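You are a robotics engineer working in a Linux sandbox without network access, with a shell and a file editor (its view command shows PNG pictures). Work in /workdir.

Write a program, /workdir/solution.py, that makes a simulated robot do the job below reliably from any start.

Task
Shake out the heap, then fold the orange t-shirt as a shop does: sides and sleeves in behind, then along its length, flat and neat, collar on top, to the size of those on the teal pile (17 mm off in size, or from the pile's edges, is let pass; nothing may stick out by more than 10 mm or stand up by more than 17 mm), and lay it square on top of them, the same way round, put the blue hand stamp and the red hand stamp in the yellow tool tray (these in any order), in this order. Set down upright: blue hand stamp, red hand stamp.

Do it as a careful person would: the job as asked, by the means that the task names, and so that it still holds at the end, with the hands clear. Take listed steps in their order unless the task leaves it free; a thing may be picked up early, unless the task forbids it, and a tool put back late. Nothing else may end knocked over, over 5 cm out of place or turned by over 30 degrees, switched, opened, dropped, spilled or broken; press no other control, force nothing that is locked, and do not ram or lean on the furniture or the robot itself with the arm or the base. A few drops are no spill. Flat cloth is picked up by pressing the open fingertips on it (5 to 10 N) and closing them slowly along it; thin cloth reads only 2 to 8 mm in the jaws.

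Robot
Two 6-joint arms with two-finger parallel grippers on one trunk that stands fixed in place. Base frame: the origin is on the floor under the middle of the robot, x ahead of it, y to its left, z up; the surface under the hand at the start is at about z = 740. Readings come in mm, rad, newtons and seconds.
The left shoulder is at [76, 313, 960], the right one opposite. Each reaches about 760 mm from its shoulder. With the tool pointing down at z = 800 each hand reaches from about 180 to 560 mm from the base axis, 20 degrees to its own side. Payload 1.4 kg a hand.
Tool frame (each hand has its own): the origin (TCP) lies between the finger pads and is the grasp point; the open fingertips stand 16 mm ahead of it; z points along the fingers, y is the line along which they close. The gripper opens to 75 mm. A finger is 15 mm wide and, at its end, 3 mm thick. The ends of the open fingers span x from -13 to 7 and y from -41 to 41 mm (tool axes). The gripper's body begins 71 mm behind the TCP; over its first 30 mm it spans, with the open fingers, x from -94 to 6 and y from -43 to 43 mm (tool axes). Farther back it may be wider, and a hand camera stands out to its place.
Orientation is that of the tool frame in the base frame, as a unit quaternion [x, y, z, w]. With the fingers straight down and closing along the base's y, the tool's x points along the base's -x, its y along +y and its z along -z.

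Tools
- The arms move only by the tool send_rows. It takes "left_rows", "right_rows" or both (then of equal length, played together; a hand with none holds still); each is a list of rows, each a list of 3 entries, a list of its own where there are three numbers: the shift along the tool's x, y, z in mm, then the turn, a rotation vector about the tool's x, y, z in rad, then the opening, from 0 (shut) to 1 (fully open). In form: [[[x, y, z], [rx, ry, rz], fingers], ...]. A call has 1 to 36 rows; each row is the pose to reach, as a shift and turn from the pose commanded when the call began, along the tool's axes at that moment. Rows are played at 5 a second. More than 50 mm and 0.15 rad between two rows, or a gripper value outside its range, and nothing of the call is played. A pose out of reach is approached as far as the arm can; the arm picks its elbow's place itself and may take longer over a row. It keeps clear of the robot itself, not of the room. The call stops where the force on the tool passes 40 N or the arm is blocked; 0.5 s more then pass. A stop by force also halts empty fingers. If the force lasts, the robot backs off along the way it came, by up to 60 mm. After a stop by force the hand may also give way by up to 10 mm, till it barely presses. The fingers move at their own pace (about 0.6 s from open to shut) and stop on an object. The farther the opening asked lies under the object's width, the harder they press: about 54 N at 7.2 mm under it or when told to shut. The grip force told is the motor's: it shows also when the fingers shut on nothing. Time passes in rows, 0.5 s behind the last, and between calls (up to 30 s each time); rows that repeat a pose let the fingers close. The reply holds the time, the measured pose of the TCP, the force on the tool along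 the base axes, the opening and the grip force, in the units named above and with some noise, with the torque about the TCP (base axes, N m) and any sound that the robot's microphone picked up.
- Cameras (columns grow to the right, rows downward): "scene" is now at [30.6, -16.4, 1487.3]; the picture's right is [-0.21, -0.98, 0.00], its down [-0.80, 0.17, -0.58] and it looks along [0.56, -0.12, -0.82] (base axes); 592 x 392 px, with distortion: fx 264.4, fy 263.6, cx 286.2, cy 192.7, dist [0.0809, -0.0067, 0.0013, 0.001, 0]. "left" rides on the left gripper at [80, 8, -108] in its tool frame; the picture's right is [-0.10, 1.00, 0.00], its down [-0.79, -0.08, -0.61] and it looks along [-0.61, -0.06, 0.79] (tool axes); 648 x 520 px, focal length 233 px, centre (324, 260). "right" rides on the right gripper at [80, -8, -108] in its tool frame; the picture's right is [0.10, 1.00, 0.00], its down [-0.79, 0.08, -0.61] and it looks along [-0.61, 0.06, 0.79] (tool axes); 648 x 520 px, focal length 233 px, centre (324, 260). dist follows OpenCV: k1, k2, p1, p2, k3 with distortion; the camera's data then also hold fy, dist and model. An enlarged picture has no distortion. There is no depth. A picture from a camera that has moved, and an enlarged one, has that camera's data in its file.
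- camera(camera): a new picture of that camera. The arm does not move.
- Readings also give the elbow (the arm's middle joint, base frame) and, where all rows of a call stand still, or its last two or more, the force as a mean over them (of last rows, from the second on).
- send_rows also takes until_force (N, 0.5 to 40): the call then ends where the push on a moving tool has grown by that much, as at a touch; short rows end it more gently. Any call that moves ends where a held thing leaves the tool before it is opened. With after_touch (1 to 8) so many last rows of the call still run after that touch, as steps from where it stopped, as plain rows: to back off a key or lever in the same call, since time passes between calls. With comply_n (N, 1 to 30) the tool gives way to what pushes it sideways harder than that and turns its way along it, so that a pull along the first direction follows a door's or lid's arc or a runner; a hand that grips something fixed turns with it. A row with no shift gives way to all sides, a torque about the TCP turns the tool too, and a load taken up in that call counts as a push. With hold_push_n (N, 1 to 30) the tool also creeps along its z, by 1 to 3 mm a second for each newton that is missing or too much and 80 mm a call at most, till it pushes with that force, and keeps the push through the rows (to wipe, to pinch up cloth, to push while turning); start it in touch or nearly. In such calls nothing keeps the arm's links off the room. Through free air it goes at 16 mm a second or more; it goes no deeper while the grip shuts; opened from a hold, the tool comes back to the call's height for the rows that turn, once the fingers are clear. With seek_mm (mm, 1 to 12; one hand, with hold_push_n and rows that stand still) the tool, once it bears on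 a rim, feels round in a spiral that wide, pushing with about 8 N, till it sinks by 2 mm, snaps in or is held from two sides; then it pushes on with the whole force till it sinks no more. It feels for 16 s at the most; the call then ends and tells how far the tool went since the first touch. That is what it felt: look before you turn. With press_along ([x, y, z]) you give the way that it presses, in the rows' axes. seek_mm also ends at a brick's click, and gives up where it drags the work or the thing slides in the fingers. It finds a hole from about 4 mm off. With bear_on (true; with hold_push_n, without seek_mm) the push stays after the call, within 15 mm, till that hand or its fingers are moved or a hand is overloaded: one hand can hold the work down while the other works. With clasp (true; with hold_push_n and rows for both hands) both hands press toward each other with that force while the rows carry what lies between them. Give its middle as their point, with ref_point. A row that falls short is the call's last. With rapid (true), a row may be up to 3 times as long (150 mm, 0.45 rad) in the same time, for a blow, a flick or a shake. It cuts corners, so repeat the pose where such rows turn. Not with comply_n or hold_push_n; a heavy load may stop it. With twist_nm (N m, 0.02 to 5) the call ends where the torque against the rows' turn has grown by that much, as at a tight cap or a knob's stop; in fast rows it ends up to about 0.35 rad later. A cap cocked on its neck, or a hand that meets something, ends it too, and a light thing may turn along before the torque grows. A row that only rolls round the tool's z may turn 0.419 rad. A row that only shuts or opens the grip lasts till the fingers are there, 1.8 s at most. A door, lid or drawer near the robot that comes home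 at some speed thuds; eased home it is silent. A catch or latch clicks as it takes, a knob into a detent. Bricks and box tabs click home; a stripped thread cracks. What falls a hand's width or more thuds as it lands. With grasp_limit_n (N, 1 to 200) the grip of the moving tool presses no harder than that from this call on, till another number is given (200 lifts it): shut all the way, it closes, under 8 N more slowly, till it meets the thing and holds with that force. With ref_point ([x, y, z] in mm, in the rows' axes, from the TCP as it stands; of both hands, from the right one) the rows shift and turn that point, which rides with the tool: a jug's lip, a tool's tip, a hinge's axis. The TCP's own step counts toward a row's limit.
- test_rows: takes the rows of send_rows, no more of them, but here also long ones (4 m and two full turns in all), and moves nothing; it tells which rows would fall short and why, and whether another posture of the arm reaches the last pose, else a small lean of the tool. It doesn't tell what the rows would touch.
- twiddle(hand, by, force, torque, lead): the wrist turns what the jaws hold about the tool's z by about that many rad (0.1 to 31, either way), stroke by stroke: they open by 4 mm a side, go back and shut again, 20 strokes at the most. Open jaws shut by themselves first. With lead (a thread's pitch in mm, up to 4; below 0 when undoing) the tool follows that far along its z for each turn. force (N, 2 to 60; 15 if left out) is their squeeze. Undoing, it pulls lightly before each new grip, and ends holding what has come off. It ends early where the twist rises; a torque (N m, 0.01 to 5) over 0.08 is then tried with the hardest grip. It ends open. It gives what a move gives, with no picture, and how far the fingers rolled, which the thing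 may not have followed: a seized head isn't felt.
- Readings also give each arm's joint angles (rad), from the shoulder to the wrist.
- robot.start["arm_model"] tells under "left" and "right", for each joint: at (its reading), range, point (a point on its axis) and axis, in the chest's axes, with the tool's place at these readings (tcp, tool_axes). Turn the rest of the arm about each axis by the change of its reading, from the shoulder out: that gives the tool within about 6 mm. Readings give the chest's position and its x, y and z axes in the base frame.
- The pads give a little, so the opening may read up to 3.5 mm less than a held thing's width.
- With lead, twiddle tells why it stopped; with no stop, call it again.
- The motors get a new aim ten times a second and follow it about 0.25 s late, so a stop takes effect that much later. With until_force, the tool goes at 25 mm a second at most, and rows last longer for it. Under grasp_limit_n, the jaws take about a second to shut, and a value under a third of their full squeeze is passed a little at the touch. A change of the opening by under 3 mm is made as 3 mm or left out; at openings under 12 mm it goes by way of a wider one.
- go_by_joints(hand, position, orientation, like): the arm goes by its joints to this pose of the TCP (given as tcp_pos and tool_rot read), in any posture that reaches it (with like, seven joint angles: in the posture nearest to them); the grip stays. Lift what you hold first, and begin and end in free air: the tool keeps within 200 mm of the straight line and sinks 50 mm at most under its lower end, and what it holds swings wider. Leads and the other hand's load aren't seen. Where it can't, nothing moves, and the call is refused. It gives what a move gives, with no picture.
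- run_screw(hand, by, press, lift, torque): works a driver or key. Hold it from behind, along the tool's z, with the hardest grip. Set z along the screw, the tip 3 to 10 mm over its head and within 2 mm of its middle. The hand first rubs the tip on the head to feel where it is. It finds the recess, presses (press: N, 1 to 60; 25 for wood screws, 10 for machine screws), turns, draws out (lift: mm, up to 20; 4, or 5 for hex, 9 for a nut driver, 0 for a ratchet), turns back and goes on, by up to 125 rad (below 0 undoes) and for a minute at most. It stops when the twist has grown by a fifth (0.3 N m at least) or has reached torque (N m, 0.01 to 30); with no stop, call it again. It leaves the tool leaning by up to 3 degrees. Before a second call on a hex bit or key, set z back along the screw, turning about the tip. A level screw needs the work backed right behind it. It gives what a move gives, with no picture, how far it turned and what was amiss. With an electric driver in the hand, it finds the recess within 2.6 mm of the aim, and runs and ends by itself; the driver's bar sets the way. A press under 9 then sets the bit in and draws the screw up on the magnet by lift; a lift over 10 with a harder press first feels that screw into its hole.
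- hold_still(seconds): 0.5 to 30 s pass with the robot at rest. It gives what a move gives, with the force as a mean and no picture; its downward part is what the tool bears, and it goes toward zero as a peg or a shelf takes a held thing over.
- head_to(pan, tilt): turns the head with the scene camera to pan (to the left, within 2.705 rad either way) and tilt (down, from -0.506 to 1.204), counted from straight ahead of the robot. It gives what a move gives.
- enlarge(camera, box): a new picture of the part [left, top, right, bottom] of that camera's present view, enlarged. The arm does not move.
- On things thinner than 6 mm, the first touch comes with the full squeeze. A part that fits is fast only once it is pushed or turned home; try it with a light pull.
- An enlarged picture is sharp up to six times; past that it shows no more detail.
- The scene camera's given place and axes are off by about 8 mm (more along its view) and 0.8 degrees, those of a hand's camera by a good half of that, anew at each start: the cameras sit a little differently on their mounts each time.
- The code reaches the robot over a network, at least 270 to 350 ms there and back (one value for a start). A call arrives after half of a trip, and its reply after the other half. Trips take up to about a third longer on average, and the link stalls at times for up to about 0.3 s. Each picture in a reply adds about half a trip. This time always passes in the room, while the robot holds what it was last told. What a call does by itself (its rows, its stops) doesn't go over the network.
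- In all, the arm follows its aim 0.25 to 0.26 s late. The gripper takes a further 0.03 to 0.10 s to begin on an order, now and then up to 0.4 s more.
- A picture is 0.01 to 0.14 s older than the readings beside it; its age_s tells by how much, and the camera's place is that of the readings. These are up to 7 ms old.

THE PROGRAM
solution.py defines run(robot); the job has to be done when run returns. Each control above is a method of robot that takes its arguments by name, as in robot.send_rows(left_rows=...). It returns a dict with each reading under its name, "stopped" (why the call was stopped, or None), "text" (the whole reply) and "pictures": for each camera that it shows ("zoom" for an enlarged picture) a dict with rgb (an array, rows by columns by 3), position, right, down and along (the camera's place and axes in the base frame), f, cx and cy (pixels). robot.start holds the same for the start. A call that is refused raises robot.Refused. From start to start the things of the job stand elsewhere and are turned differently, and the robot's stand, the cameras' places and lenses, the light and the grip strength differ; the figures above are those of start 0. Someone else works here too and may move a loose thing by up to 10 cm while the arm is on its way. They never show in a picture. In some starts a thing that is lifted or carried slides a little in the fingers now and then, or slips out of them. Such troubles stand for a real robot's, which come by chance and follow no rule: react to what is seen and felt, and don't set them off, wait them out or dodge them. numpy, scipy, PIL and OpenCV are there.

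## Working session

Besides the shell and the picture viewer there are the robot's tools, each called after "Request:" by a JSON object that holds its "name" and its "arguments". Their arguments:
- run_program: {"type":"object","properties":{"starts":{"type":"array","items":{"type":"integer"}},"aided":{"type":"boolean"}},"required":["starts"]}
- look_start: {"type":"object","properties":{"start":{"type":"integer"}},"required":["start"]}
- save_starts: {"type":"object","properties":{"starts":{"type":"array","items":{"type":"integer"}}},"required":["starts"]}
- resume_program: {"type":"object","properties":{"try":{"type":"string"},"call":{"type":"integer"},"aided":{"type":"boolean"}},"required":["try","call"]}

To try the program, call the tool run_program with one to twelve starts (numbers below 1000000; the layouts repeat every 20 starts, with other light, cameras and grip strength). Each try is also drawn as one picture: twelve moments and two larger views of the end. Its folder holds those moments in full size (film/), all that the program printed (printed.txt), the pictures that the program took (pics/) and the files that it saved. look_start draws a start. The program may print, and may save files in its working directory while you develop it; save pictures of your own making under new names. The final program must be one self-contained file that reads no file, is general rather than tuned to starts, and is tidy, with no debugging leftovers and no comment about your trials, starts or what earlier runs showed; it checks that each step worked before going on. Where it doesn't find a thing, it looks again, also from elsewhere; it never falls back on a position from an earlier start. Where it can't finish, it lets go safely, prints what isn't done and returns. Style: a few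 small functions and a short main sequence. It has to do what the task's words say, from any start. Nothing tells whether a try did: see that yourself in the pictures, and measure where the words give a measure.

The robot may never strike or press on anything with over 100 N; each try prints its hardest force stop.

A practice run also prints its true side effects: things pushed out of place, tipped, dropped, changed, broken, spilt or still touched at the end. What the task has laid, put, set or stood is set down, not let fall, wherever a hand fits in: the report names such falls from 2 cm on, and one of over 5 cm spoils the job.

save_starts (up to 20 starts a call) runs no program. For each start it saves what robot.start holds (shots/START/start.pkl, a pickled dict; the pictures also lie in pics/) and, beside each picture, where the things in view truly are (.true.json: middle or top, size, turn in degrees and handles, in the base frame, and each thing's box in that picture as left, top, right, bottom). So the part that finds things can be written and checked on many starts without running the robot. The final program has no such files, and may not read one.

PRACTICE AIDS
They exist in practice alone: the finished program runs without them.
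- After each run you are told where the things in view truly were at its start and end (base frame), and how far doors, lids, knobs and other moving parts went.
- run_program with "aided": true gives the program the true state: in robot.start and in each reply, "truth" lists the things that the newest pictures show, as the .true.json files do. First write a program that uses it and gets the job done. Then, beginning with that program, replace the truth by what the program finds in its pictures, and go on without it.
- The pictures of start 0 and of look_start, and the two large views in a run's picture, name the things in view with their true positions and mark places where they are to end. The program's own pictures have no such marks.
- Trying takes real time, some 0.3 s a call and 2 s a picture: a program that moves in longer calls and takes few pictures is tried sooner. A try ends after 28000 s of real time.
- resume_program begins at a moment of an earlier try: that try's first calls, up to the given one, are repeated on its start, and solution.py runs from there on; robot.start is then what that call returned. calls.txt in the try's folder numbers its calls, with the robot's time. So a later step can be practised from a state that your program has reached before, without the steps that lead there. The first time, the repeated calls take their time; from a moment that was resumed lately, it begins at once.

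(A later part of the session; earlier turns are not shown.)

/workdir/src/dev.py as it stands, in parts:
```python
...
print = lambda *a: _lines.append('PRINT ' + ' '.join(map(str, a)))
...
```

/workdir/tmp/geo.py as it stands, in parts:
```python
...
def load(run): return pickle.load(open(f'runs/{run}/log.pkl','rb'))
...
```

```bash
cd /workdir && cat src/c_shake.py src/d_fold.py
```

```text
# ---------------------------------------------------------------- handling cloth

def pinch(rig, view, poses, gap, thickness=(0.6, 12), align=True):
    """Pinches the cloth up at {hand: (spot, turn)}, each hand guided onto its spot by its own camera."""
    def above(hand, height):
        spot, turn = poses[hand]
        return vec(spot, TABLE + 1 + height + max(turn.apply([x, y, 0])[2] for x in (-5, 5) for y in (-gap / 2, gap / 2)))

    def miss(hand):
        if align:
            shift, differ = shift_seen(rig, hand, view, poses[hand][0])
            if differ > 0.25:
                raise Mishap("the cloth is not where it was seen")
            rig.offset[hand][:2] += shift
        return vec(poses[hand][0] - rig.place(hand)[:2], 0)

    rig.move({hand: Goal(above(hand, 110), poses[hand][1], gap) for hand in poses},
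             {hand: Goal(above(hand, 26)) for hand in poses}, REST)
    for hand in poses:
        error, legs = miss(hand), []
        for _ in range(3):
            ready = vec((rig.place(hand) + error + 0.9 * (rig.goal(hand) - rig.place(hand)))[:2], above(hand, 8)[2])
            rig.move(*legs, {hand: Goal(ready + [0, 0, 14])}, {hand: Goal(ready)})
            rig.touch_down(hand)
            rig.offset[hand][2] = np.clip(rig.reading(hand)[0][2] - above(hand, 0)[2], -14, 14)
            error = miss(hand)
            if np.linalg.norm(error) < 5:
                break
            legs = [{hand: Goal(vec(rig.goal(hand)[:2], ready[2] + 14))}]
        rig.press(hand, *[{hand: Goal(gap=opening)} for opening in (*np.arange(gap - 9, 13, -9), 0)], {"rows": 2})
        if not thickness[0] < rig.gap(hand) < thickness[1]:
            raise Mishap(f"the {hand} hand did not get hold of the cloth")


def check_hold(rig, hands=SIDE):
    if any(rig.gap(hand) < 0.5 for hand in hands):
        raise Mishap("the cloth slipped from the fingers")


def let_go(rig, hands=SIDE):
    """Opens the hands where they are, lifts them off and parks them."""
    rig.move({hand: Goal(gap=max(36, rig.aim[hand].gap)) for hand in hands}, REST, rig.shifted(vec(0, 0, 40), hands, rows=2),
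             {hand: Goal(vec(rig.goal(hand)[:2], max(900, rig.goal(hand)[2] + 40))) for hand in hands},
             {hand: parked(hand) for hand in hands})


def pair(x, y, z, width, turn=0.0, toe=None, **pace):
    """Both hands, so far apart about a middle, on a line that is turned from the y axis."""
    half = vec(leftward(along(turn)) * width / 2, 0)
    return {**{hand: Goal(vec(x, y, z) + side * half, None if toe is None else down(turn / 2 - side * toe))
               for hand, side in SIDE.items()}, **pace}


def hang(rig, x, y, z, width, widest):
    """Lifts the held cloth clear, draws it taut and shakes it; gives the distance between the hands."""
    apart = rig.goal("left") - rig.goal("right")
    turn, start = bearing(apart) - np.pi / 2, np.linalg.norm(apart)
    rig.move(rig.shifted(vec(0, 0, 70), rows=3), pair(400, y + 30 * abs(turn), 1000, min(start, width), 0.55 * turn, 0.3),
             pair(x, y, z, width, toe=0.25))
    check_hold(rig)
    while width < widest:
        width += 30
        rig.move(pair(x, y, z, width), REST)
        pull = sum(side * (rig.goal(hand) - rig.place(hand))[1] for hand, side in SIDE.items())
        if pull > 17:
            width -= pull - 10
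            break
    rig.move(*[pair(x + swing, y, z, width, step=140) for swing in (60, -60, 60, -60, 60, -60, 0)], {"rows": 3}, rapid=True)
    check_hold(rig)
    return width


def turn_round(rig):
    """Lays the held edge down along x and takes it again with the hands exchanged."""
    def turned(y, z, turn):
        leg = pair(420, y, z, 320, turn, 0.3)
        return {**leg, "left": Goal(leg["left"].place, down(0, (0, -0.5)))}

    rig.move(pair(420, -130, 1120, 320, 0.0, 0.3), turned(-150, 1080, 0.8), turned(-130, 940, 1.2), turned(-60, 830, 1.5),
             turned(20, 775, 1.57), turned(30, 760, 1.57))
    left_at = {"left": rig.place("right")[:2], "right": rig.place("left")[:2]}
    let_go(rig)
    view = look(rig)
    spots = {}
    for hand, side in SIDE.items():
        out = unit(vec(side, 0.7))
        spots[hand] = farthest(view.edge, left_at[hand], out, 70) - 12 * out, out
    draw(view, "turn", [spot for spot, _ in spots.values()] + list(left_at.values())); tell()  #dbg
    pinch(rig, view, pinch_poses(spots), 36)


def open_up(rig, view, y):
    """Lifts the heap by its two outermost points, shakes it and draws it down flat with its lower edge farthest."""
    apart = np.linalg.norm(view.edge[:, None] - view.edge[None], axis=-1)
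    ends = sorted(view.edge[list(np.unravel_index(apart.argmax(), apart.shape))], key=lambda end: -end @ vec(0.3, 1))
    out = unit(ends[0] - ends[1])
    spots = {hand: (end - 11 * side * out, side * out) for (hand, side), end in zip(SIDE.items(), ends)}
    draw(view, "heap", [spot for spot, _ in spots.values()]); tell()  #dbg
    pinch(rig, view, pinch_poses(spots), 36)
    width = hang(rig, 400, y, 1170, 340, 460)
    if shows_print(rig, vec(360, y - 200, 900), vec(420, y + 200, 1190)):
        turn_round(rig)
        width = hang(rig, 400, y, 1170, 340, 460)
        shows_print(rig, vec(360, y - 200, 900), vec(420, y + 200, 1190)); tell()  #dbg
    rig.move(pair(620, y, 1130, width), pair(560, y, 1040, width), pair(330, y, 830, width), pair(270, y, 770, width, toe=0.7))
    let_go(rig)


def take_hem(rig, view, hem, y):
    """Hangs the shirt up by its hem corners with its back toward the robot."""
    *corners, out = hem
    corners.sort(key=lambda corner: -corner @ vec(0.3, 1))
    across = unit(corners[0] - corners[1])
    spots = {hand: (corner - 9 * side * across - 9 * out, unit(side * across + 0.3 * out))
             for (hand, side), corner in zip(SIDE.items(), corners)}
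    draw(view, "hem", [spot for spot, _ in spots.values()]); tell()  #dbg
    pinch(rig, view, pinch_poses(spots), 36)
    hang(rig, 330, y, 1250, 240, 300)
    if shows_print(rig, vec(300, y - 200, 800), vec(360, y + 200, 1100)):
        turn_round(rig)
        hang(rig, 330, y, 1250, 240, 300)


def lay_flat(rig, lane):
    """Swings the hanging shirt down on its face, collar first, till it lies open; the hands keep the hem."""
    def over(u, z, **pace):
        return pair(*lane.at(u, 0), z, 300, lane.angle, **pace)

    for attempt in range(4):
        rig.move(over(170, 1240), {"rows": 2}, over(-20, 1200, step=100), over(95, 1060, step=110),
                 over(380, 810, step=110), over(418, 758), rapid=True)
        check_hold(rig)
        view = look(rig)
        frame = lane.fitted(view.edge, np.arange(220, 361, 20))
        width = np.median(np.diff(frame.span(view.edge, 1, np.arange(220, 361, 20))))
        length = np.mean([frame.local(rig.place(hand)[:2])[0] for hand in SIDE])
        reach = frame.local(view.edge)[:, 1]
        draw(view, "flat", [frame.at(0, 0), frame.at(436, 0), rig.place("left"), rig.place("right")]); tell(); note("flat", frame.origin, frame.angle, "width", width, "length", length, "sleeves", reach.max(), reach.min(), "area", view.area(view.shape))  #dbg
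        if width > 310 and length > 405 and min(reach.max(), -reach.min()) > 220 - 10 * attempt:
            return frame
        rig.move(over(380, 830), over(200, 1100), over(100, 1250))
        hang_shake(rig, lane)
    raise Mishap("the shirt does not lie flat")


def hang_shake(rig, lane):
    rig.move(*[pair(*lane.at(100 + swing, 0), 1250, 300, lane.angle, step=140) for swing in (60, -60, 60, -60, 0)], {"rows": 3}, rapid=True)


def shake_out(rig, lane):
    """Takes the shirt from any heap to lying flat on its face, held by the hem; gives its frame."""
    y = lane.origin[1]
    for _ in range(5):
        view = look(rig)
        hem = find_hem(view)
        if hem:
            take_hem(rig, view, hem, y + 10)
            return lay_flat(rig, lane)
        open_up(rig, view, max(y - 25, -110))
    raise Mishap("the hem does not come free")


# ---------------------------------------------------------------- folding

def fold_hem_sides(rig, frame):
    """Carries each held hem corner over to near the middle line."""
    for hand, side in SIDE.items():
        u = frame.local(rig.goal(hand)[:2])[0]
        rig.move(*[{hand: Goal(frame.at(u - back, side * v, z))}
                   for back, v, z in ((4, 125, 790), (8, 75, 800), (3, 34, 765), (2, 22, 752))], REST)
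        note("flap", hand, frame.local(rig.place(hand)[:2]), rig.place(hand)[2])  #dbg
        check_hold(rig, [hand])
        rig.move({hand: Goal(gap=30)}, {hand: Goal(frame.at(u + 4, side * 14, 790)), "rows": 2},
                 {hand: Goal(frame.at(u - 30, side * 20, 880))}, {hand: parked(hand)})


def fold_sleeve(rig, frame, hand):
    """Turns one sleeve, and the side below it, over onto the back."""
    view, side = look(rig), SIDE[hand]
    out = side * frame.axes[1]
    spot = farthest(view.edge, frame.at(104, side * 220), unit(out - 0.25 * frame.axes[0]), 90) - 9 * out
    u, v = frame.local(spot) * (1, side)
    end = frame.at(u - 4, side * (207 - v))
    draw(view, "sleeve", [spot, end]); tell()  #dbg
    poses = pinch_poses({hand: (spot, out)})
    pinch(rig, view, poses, 30)
    turn, inward = poses[hand][1], unit(end - spot)
    arc = [{hand: Goal(vec(spot + (end - spot) * (1 - np.cos(angle)) / 2,
                           743 + 80 * np.sin(angle) + 12 * angle / np.pi + 8 * (angle < 1.6)),
                       leaning(0.5 * inward * -angle / np.pi) * turn), "step": 35} for angle in np.pi * np.arange(1, 7) / 6]
    rig.move(*arc, REST)
    note("sleeve", hand, u, v, "end", frame.local(rig.place(hand)[:2]), rig.place(hand)[2])  #dbg
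    check_hold(rig, [hand])
    last = rig.goal(hand)
    rig.move({hand: Goal(gap=28)}, {hand: Goal(last + vec(20 * inward, 6)), "rows": 3},
             {hand: Goal(last + vec(20 * inward, 110), turn)}, {hand: parked(hand)})


def fold_length(rig, frame):
    """Takes the strip by its hem corners and lays the hem just short of the collar."""
    view = look(rig, heights=(CLOTH + 7,))
    frame = frame.fitted(view.edge, np.arange(60, 401, 20))
    sides = frame.span(view.edge, 1, np.arange(40, 421, 20))
    draw(view, "strip", [frame.at(0, 0), frame.at(436, 0)]); tell(); note("strip", frame.origin, frame.angle, "\n", sides.T.round(0))  #dbg
    right, left = np.median(sides[-4:-1], 0)
    middle = np.median(sides[1:7].mean(1))
    corners = {"left": left - 14, "right": right + 14}
    spots = {hand: (frame.at(np.median(frame.span(view.edge, 0, v - SIDE[hand] * vec(0, 8, 16))[:, 1]) - 12, v),
                    SIDE[hand] * frame.axes[1] + 0.9 * frame.axes[0]) for hand, v in corners.items()}
    pinch(rig, view, pinch_poses(spots, dip=0.08), 54)

    def carried(hand, share, z, swivel):
        side, start = SIDE[hand], frame.local(spots[hand][0])
        u, v = start + (vec(86, middle + side * 63) - start) * share
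        yaw = frame.angle - side * (0.75 + 1.55 * swivel)
        return Goal(frame.at(u, v + side * (8 + 10 * min(1, 2 * swivel)), z), down(yaw, 0.55 * along(yaw)))

    rig.move(*[{hand: carried(hand, *stage) for hand in SIDE} for stage in (
        (0.03, 780, 0), (0.15, 810, 0), (0.5, 815, 0), (0.72, 800, 0), (0.85, 790, 0.5), (0.95, 780, 0.9), (1, 768, 1))], REST)
    note("fold end", [(frame.local(rig.place(hand)[:2]), round(rig.place(hand)[2])) for hand in SIDE])  #dbg
    check_hold(rig)

    def away(u, v, z, turn=None, **pace):
        return {**{hand: Goal(rig.goal(hand) + vec(vec(u, side * v) @ frame.axes, z), turn and carried(hand, 1, 0, turn).turn)
                   for hand, side in SIDE.items()}, **pace}

    rig.move({hand: Goal(gap=28) for hand in SIDE}, away(-12, 4, 8, rows=3), away(0, 8, 60), away(30, 26, 160, 0.5),
             {hand: parked(hand) for hand in SIDE})
    return frame


# ---------------------------------------------------------------- laying it on the pile

def find_pile(rig):
    """The frame of the pile's top shirt, whose collar points away from the robot."""
    view = look(rig, "teal", PILE_LAYERS, STOCK_AREA)
    frame = Frame(view.middle + (PACK[0] / 2, 0), np.pi).fitted(view.edge, np.arange(50, 191, 10))
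    frame = Frame(frame.at(-7, 3), frame.angle + 0.015)        # the lower shirt shows at two of the top one's edges
    draw(view, "pile", [frame.at(0, 0), frame.at(229, 0)], [view.edge]); note("pile", frame.at(114.5, 0), frame.angle - np.pi, frame.span(view.edge, 0, [-50, 0, 50]).T, frame.span(view.edge, 1, [40, 110, 190]).T, truth("teal"))  #dbg
    return frame


def shoulder_turn(hand, angle, tip):
    """Jaws that close along the shirt and lean in from its sides, so that the two hands have room."""
    yaw = angle - SIDE[hand] * np.pi / 2
    return down(yaw, 0.5 * along(yaw) + tip * along(angle))


def lift_pack(rig, frame):
    """Pinches all layers at the shoulders and lifts the pack so that it hangs with its front to the robot."""
    view = look(rig, heights=(CLOTH + 11,))
    frame = frame.fitted(view.edge, np.arange(60, 191, 10))
    length = np.median(frame.span(view.edge, 0, np.arange(-60, 61, 15))[:, 1])
    draw(view, "pack", [frame.at(0, 0), frame.at(length, 0)]); tell(); note("pack", frame.origin, frame.angle, "length", frame.span(view.edge, 0, np.arange(-75, 76, 15)).T.round(0), "\n", frame.span(view.edge, 1, np.arange(30, 211, 20)).T.round(0))  #dbg
    pinch(rig, view, {hand: (frame.at(43, side * 60), shoulder_turn(hand, frame.angle, 0.2)) for hand, side in SIDE.items()},
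          70, (4.5, 16))
    rig.move(*[{hand: Goal(frame.at(43 + u, side * 67, z), shoulder_turn(hand, frame.angle, tip)) for hand, side in SIDE.items()}
               for u, z, tip in ((10, 790, 0.3), (40, 830, 0.3), (70, 890, 0.2), (130, 970, 0.1), (130, 1040, 0))])
    check_hold(rig)
    return length


def lay_on_pile(rig, pile, length):
    """Sets the fold down at the pile's near edge and lays the pack over toward the far one, till it lies square."""
    angle, near, far, ahead = pile.angle - np.pi, 0.0, 0.0, dict.fromkeys(SIDE, 0.0)

    def over(u, z, tip=0.0, left_yaw=0.8):
        share = np.clip((u - 50) / 150, 0, 1)
        leg = {hand: Goal(pile.at(u - ahead[hand], share * near + (1 - share) * far - side * 67, z), shoulder_turn(hand, angle, tip))
               for hand, side in SIDE.items()}
        return {**leg, "left": Goal(leg["left"].place, down(angle - left_yaw, (tip, -0.45))), "step": 25}

    path = ((226, 975, 0, 0.8), (198, 958, 0, 0.9), (128, 897, -0.2, 1.2), (70, 830, -0.5, 1.5), (56, 802, -0.6, 1.57))
    rig.move({**over(118, 1030, 0, 1.2), "step": 35}, over(213, 1010))
    for attempt in range(3):
        rig.move(over(*path[0]), REST)
        rig.move(*[over(*stage) for stage in path[1:]], REST)
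        check_hold(rig)
        view = look(rig, heights=(PILE_TOP + 12,), area=around(pile.at(115, 0), 170))
        fold = pile.span(view.edge, 0, vec(-60, -45, 45, 60))[:, 1].reshape(2, 2).mean(1) - (PACK[0] + length) / 2
        middle = pile.span(view.edge, 1, vec(90, 110, 170, 190)).mean(1).reshape(2, 2).mean(1)
        draw(view, "land", [pile.at(u, v) for u in (0, 229) for v in (-94, 94)] + [rig.place(h) for h in SIDE], k=2); tell(); note("land: fold", fold, "middle", middle, [(pile.local(rig.place(hand)[:2]), round(rig.place(hand)[2])) for hand in SIDE])  #dbg
        if max(np.abs(fold).max(), np.abs(middle).max()) < 6 or attempt == 2:
            break
        rig.move(*[over(*stage) for stage in path[-2::-1]], over(220, 1000))
        far, near = far - middle[0], near - middle[1]
        ahead = {hand: ahead[hand] + error for hand, error in zip(SIDE, fold)}
    forward = vec(-pile.axes[0], 0)
    rig.move({hand: Goal(gap=26) for hand in SIDE}, rig.shifted(45 * forward, rows=4),
             {hand: Goal(rig.goal(hand) + 50 * forward + (0, side * 26, 140)) for hand, side in SIDE.items()},
             {hand: parked(hand) for hand in SIDE})
    view = look(rig, heights=(PILE_TOP + 12,), area=around(pile.at(115, 0), 170))  #dbg
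    draw(view, "final", [pile.at(u, v) for u in (0, 229) for v in (-94, 94)], k=2); tell(); note("final", pile.span(view.edge, 0, np.arange(-75, 76, 15)).T.round(0), "\n", pile.span(view.edge, 1, np.arange(30, 211, 20)).T.round(0))  #dbg
```

```bash
cd /workdir && cat src/e_stamps.py src/f_main.py src/dev.py build.py; cat tmp/dry2.py
```

```text
# ---------------------------------------------------------------- the stamps

def stamp_turn(spot, lean):
    out = outward("left", spot)
    return down(bearing(out), lean * out)


def lean_for(spot):
    out = outward("left", spot)
    return np.arccos(-reachable("left", vec(spot, KNOB + 20), down(bearing(out)), 0.06).apply([0, 0, 1])[2])


def take_stamp(rig, colour, spot, lean):
    """Closes the left hand on the stamp's knob, after following it with the hand camera."""
    def over(height):
        return vec(spot, KNOB + height) + stamp_turn(spot, lean).apply([0, 0, TIP[2]])

    rig.move({"left": Goal(vec(spot, 900), stamp_turn(spot, lean), 44)})
    for _ in range(5):
        rig.move({"left": Goal(over(42), stamp_turn(spot, lean))}, REST)
        close = Map(hand_picture(rig, "left"), around(spot, 130), HANDLE)
        handle = close.thing(colour)
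        if close.area(handle) < 100:
            raise Mishap(f"the {colour} stamp is not under the hand")
        shift = close.xy[handle].mean(0) - spot
        draw(close, "stamp", [spot + shift], k=2); note("stamp", colour, spot, shift, close.area(handle), truth(colour)["centre"] if truth(colour) else "")  #dbg
        spot = spot + shift
        if np.linalg.norm(shift) < 8:
            break
    rig.move({"left": Goal(over(0) + rig.goal("left") - rig.place("left")), "rows": 3}, REST)
    rig.settle({"left": over(0)})
    hand_picture(rig, "left")  #dbg
    rig.move({"left": Goal(gap=0)}, {"rows": 2})
    if not 10 < rig.gap("left") < 30:
        raise Mishap(f"the hand did not close on the {colour} stamp")


def stand_stamp(rig, tray, spot, lean):
    """Carries the held stamp low over the tray's rim and lowers it till it stands."""
    low = rig.place("left")[2]
    rig.move(rig.shifted(vec(0, 0, 52), ["left"], rows=3), REST)
    rig.settle({"left": vec(rig.place("left")[:2], low + 44)}, (0, 0, 1))
    for _ in range(3):
        tips = spot + stamp_turn(spot, lean).apply([0, 0, TIP[2]])[:2]
        rig.move({"left": Goal(vec(tips, rig.goal("left")[2]), stamp_turn(spot, lean)), "step": 30}, REST)
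        shift, differ = shift_seen(rig, "left", tray, tray.middle, "yellow", 60, 110)
        if np.linalg.norm(shift) < 10 or differ > 0.2:
            break
        spot, tray = spot + shift, tray.moved(shift)
    rig.move(rig.shifted(vec(tips - rig.place("left")[:2], low + 16 - rig.place("left")[2]), ["left"], rows=2))
    rig.touch_down("left", 2)
    note("stood at", rig.place("left"), "taken at", low)  #dbg
    rig.move({"left": Goal(gap=44)}, {"rows": 2}, {"left": Goal(vec(rig.goal("left")[:2], low + 70)), "rows": 3},
             {"left": Goal(vec(rig.goal("left")[:2], 920))}, {"left": parked("left")})


def find_stamp(rig, colour):
    return look(rig, colour, (HANDLE,), STOCK_AREA, 150).middle


def put_stamp(rig, colour, end):
    """Stands one stamp in the far (end 1) or near (end -1) half of the tray."""
    tray = look(rig, "yellow", (752, 779), STOCK_AREA)
    lengthwise = np.linalg.eigh(np.cov(tray.xy[tray.shape].T))[1][:, 1]
    target = tray.middle + 32 * end * lengthwise * np.sign(lengthwise[0])
    spot = find_stamp(rig, colour)
    lean = max(lean_for(spot), lean_for(target))
    note("tray", tray.middle, lengthwise, truth("tray"), "lean", lean)  #dbg
    take_stamp(rig, colour, spot, lean)
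    stand_stamp(rig, tray, target, lean)


# ---------------------------------------------------------------- the job

def run(robot):
    rig = Rig(robot)
    calibrate(rig)
    pile = find_pile(rig)
    y = np.clip(pile.at(115, 0)[1] - 370, -130, -55)
    lane = Frame(vec(230, y), np.arctan2(-15 - y, 420) if y > -100 else 0.15)
    frame = shake_out(rig, lane)
    fold_hem_sides(rig, frame)
    for hand in SIDE:
        fold_sleeve(rig, frame, hand)
    frame = fold_length(rig, frame)
    pile = find_pile(rig)
    lay_on_pile(rig, pile, lift_pack(rig, frame))
    put_stamp(rig, "red", 1)
    put_stamp(rig, "blue", -1)


# ======== development aids
import time as _time, pickle as _pickle, traceback as _tb
np.set_printoptions(precision=1, suppress=True, linewidth=220)
_lines, _log, _truth = [], [], {}
def note(*a): _lines.append('      ' + ' '.join(f'{x:.2f}' if isinstance(x, (float, np.floating)) else str(x).replace('array', '') for x in a))
print = lambda *a: _lines.append('PRINT ' + ' '.join(map(str, a)))
def show(rig, hands):
    o = rig.state
    for h in hands:
        _lines.append(f"        {h[0]} goal {rig.goal(h).round(0)} z {rig.aim[h].turn.apply([0,0,1]).round(1)} err {rig.reading(h)[0]-rig.aim[h].place} F {np.array(o.get(h+'_mean force', o[h+'_wrist_force']))} gap {o[h+'_finger_gap']}")
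def truth(word='orange'):
    t = [t for k, t in _truth.items() if word in k]
    return t[0] if t else None
def tell():
    t = truth()
    if t: note('truth', str(t['own_corners']).replace('.0', ''), 'neck', t['neck'], 'open', t['lies_open'], 'top', t['top_z'], 'rect', str(t['corners']).replace('.0', ''))
def draw(m, name, pts=(), lines=(), k=1.0):
    rgb = cv2.remap(m.picture['rgb'], m.pixel, None, cv2.INTER_LINEAR); rgb[~m.seen] //= 2
    im = cv2.resize(rgb[::-1, ::-1, ::-1], None, fx=k, fy=k, interpolation=cv2.INTER_CUBIC); H, W = rgb.shape[:2]
    def px(q): i, j = (np.asarray(q)[:2] - m.origin) / m.CELL; return (int((W - 0.5 - j) * k), int((H - 0.5 - i) * k))
    for l in lines: cv2.polylines(im, [np.array([px(q) for q in l])], False, (255, 255, 0), 1)
    for q in pts: cv2.circle(im, px(q), 2, (255, 0, 0), -1)
    cv2.imwrite(f'{len(_log):03d}_{name}.png', im)
class _Logged:
    def __init__(s, robot): s.robot, s.start, s.Refused, s.n = robot, robot.start, robot.Refused, 0; s.keep(s.start)
    def keep(s, o):
        seen = {}
        for t in o.get('truth') or []: seen.setdefault(t['name'], t)
        _truth.update(seen)
    def __getattr__(s, name):
        def call(**k):
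            t = _time.time(); o = getattr(s.robot, name)(**k); s.keep(o); _log.append((name, o))
            if name not in ('camera', 'enlarge'):
                s.n += 1
                _lines.append(f'[{len(_log)}|{s.n}] {name} {"push " if "hold_push_n" in k else ""}real {_time.time()-t:.0f}s t={o.get("time")} ' + str([l[:200] for l in o['text'].split('\n') if not l.startswith(('left_', 'right_', 'time', 'chest', 'head pan', 'right joints', 'left joints', 'taken', 'stops so'))] or ''))
                open('log.txt', 'w').write('\n'.join(_lines) + '\n')
            return o
        return call
_run = globals().get('experiment') or run
def run(robot):
    try: _run(_Logged(robot))
    except Exception: _lines.append(_tb.format_exc())
    finally:
        open('log.txt', 'w').write('\n'.join(_lines) + '\n'); _pickle.dump([('start', robot.start)] + _log, open('log.pkl', 'wb'))
"""build.py [final] [extra files]: joins src/?_*.py into solution.py"""
import sys,glob
a=sys.argv[1:]; s=''.join(open(f).read() for f in sorted(glob.glob('/workdir/src/?_*.py')))
if a[:1]==['final']: s=''.join(l for l in s.splitlines(True) if not l.rstrip().endswith('#dbg')).rstrip()+'\n'
else: s+='\n'.join(open(f).read() for f in a)+open('/workdir/src/dev.py').read()
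open('/workdir/solution.py','w').write(s); compile(s,'solution.py','exec')
"""kinematic stand-in for the new library"""
import sys, pickle, json, numpy as np, builtins, os
sys.path.insert(0,'/workdir'); os.makedirs('/tmp/dry',exist_ok=True); os.chdir('/tmp/dry')
import solution as S
from scipy.spatial.transform import Rotation as Rot
class Fake:
    Refused=ValueError
    def __init__(s,n):
        s.start=pickle.load(open(f'/workdir/shots/{n}/start.pkl','rb')); s.o=dict(s.start); s.t=0; s.calls=0
        s.o['text']=''; s.o['stopped']=None; s.o['truth']=json.load(open(f'/workdir/shots/{n}/pics/000_scene.true.json'))['things']
        s.o['pictures']={**s.o['pictures'],'zoom':s.o['pictures']['scene']}
    def out(s):
        s.calls+=1; o=dict(s.o); o['time']=round(s.t,1); return o
    def camera(s,camera):
        o=s.out()
        if camera!='scene':
            p=dict(o['pictures'][camera]); R0=Rot.from_quat(s.start[camera+'_tool_rot']); R=Rot.from_quat(s.o[camera+'_tool_rot'])*R0.inv()
            p['position']=R.apply(p['position']-s.start[camera+'_tcp_pos'])+s.o[camera+'_tcp_pos']
            for k in ('right','down','along'): p[k]=R.apply(p[k])
            o['pictures']={camera:p}
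        return o
    def send_rows(s,rapid=False,**k):
        path={h:[(np.array(s.o[h+'_tcp_pos'])+Rot.from_quat(s.o[h+'_tool_rot']).apply(S.TIP),Rot.from_quat(s.o[h+'_tool_rot']))]*37 for h in S.SIDE}
        for h in S.SIDE:
            rows=k.get(h+'_rows')
            if not rows: continue
            p=np.array(s.o[h+'_tcp_pos']); r=Rot.from_quat(s.o[h+'_tool_rot']); a=np.zeros(3); w=Rot.identity(); f=3 if rapid else 1
            for i,(d,v,g) in enumerate(rows):
                d=np.array(d); v=Rot.from_rotvec(v)
                if np.linalg.norm(d-a)>50*f or (w.inv()*v).magnitude()>0.15*f: print('ROW TOO LONG',h,i,np.linalg.norm(d-a),(w.inv()*v).magnitude())
                a,w=d,v; q=p+r.apply(d); R=r*v; tip=q+R.apply(S.TIP)
                path[h][i]=(tip,R); n=i+1
                c=S.hand_clearance(tip,R); m=S.posture(h,tip,R)[0]
                if c<5 or m<0.01: print('call',s.calls+1,h,'row',i,tip.round(0),'clear',round(c),'margin',round(m,2))
            s.o[h+'_tcp_pos']=q.tolist(); s.o[h+'_tool_rot']=R.as_quat().tolist(); s.o[h+'_finger_gap']=max(g*75,getattr(s,'thick',1.8))
        cl=[S.arm_clearance(path['left'][i],path['right'][i]) for i in range(n)]
        if min(cl)<0: i=int(np.argmin(cl)); print('call',s.calls+1,'row',i,'ARMS',round(min(cl)),path['left'][i][0].round(0),path['right'][i][0].round(0))
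        s.o['left_mean force']=s.o['right_mean force']=[0,0,5]
        s.t+=0.9+0.2*n; return s.out()
    def __getattr__(s,n):
        if n=='thick': raise AttributeError
        return lambda **k: s.out()
if __name__=='__main__':
    for n in sys.argv[1:]:
        f=Fake(int(n)); S._lines.clear(); S.run(f); print(n,'t',f.t,S._lines[-1][-600:])
```

```bash
cd /workdir && ls start0/pics runs | head -80; python3 -c "
import json
t=json.load(open('shots/0/pics/000_scene.true.json'))
for k in t['things']: print(k)
print({k:v for k,v in t.items() if k!='things'})
"
```

```text
runs:
002_start1
003_start0
004_start0
004_start1
004_start12
004_start9
005_start0
005_start1
005_start10
005_start11
005_start13
005_start2
005_start3
005_start4
005_start5
005_start6
005_start7
005_start8
006_start10
007_start1
008_start10
009_start10
010_start10
011_start0
011_start1
011_start12
011_start15
011_start18
011_start2
011_start3
011_start4
011_start5
011_start6
011_start7
011_start9
012_start1
013_start0
013_start1
013_start12
013_start15
013_start18
013_start2
013_start3
013_start9
014_start18
015_start18
016_start18
017_start18
018_start18
019_start18
020_start18
021_start18
022_start18
023_start18
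024_start18
025_start18
026_start18
027_start18
028_start18
029_start18
030_start18
031_start18
032_start18
033_start18
034_start18
035_start18
036_start18
037_start0
037_start1
037_start10
037_start12
037_start15
037_start4
037_start5
037_start9
038_start1
038_start15
038_start22
038_start27
{'name': 'orange t-shirt', 'centre': [316.0, -252.0, 772.0], 'corners': [[265.0, -353.0, 744.0], [433.0, -204.0, 748.0], [360.0, -154.0, 742.0], [216.0, -323.0, 744.0]], 'top_z': 851.0, 'own_corners': [[320.0, -331.0, 741.0], [311.0, -259.0, 741.0], [414.0, -203.0, 741.0], [239.0, -307.0, 741.0]], 'lies_open': 0.2, 'neck': [338.0, -168.0, 745.0], 'box': [303, 214, 377, 274]}
{'name': 'blue hand stamp', 'centre': [534.0, 236.0, 771.0], 'size': [34.0, 34.0, 45.0], 'yaw': -99.0, 'tilt': 0, 'foot_top_z': [749.0, 794.0], 'box': [163, 204, 177, 218]}
{'name': 'tray', 'top': [601.0, 341.0, 753.0], 'size': [124.0, 164.0], 'yaw': -99.0}
{'name': 'red hand stamp', 'centre': [623.0, 223.0, 771.0], 'size': [34.0, 34.0, 45.0], 'yaw': -99.0, 'tilt': 0, 'foot_top_z': [749.0, 794.0], 'box': [169, 181, 182, 194]}
{'name': 'folded teal t-shirt', 'centre': [311.0, 330.0, 780.0], 'size': [189.0, 229.0, 21.0], 'yaw': -91.0, 'tilt': 0, 'foot_top_z': [770.0, 790.0], 'box': [77, 245, 167, 345]}
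{'name': 'folded teal t-shirt', 'centre': [305.0, 336.0, 759.0], 'size': [189.0, 229.0, 21.0], 'yaw': -93.0, 'tilt': 0, 'foot_top_z': [749.0, 770.0], 'box': [78, 255, 170, 349]}
{'name': 'shirt pile ware board', 'centre': [308.0, 333.0, 744.0], 'size': [230.0, 260.0, 9.0], 'yaw': -92.0, 'tilt': 0, 'foot_top_z': [740.0, 749.0], 'box': [65, 240, 180, 363]}
{'time_s': 0.0}
```

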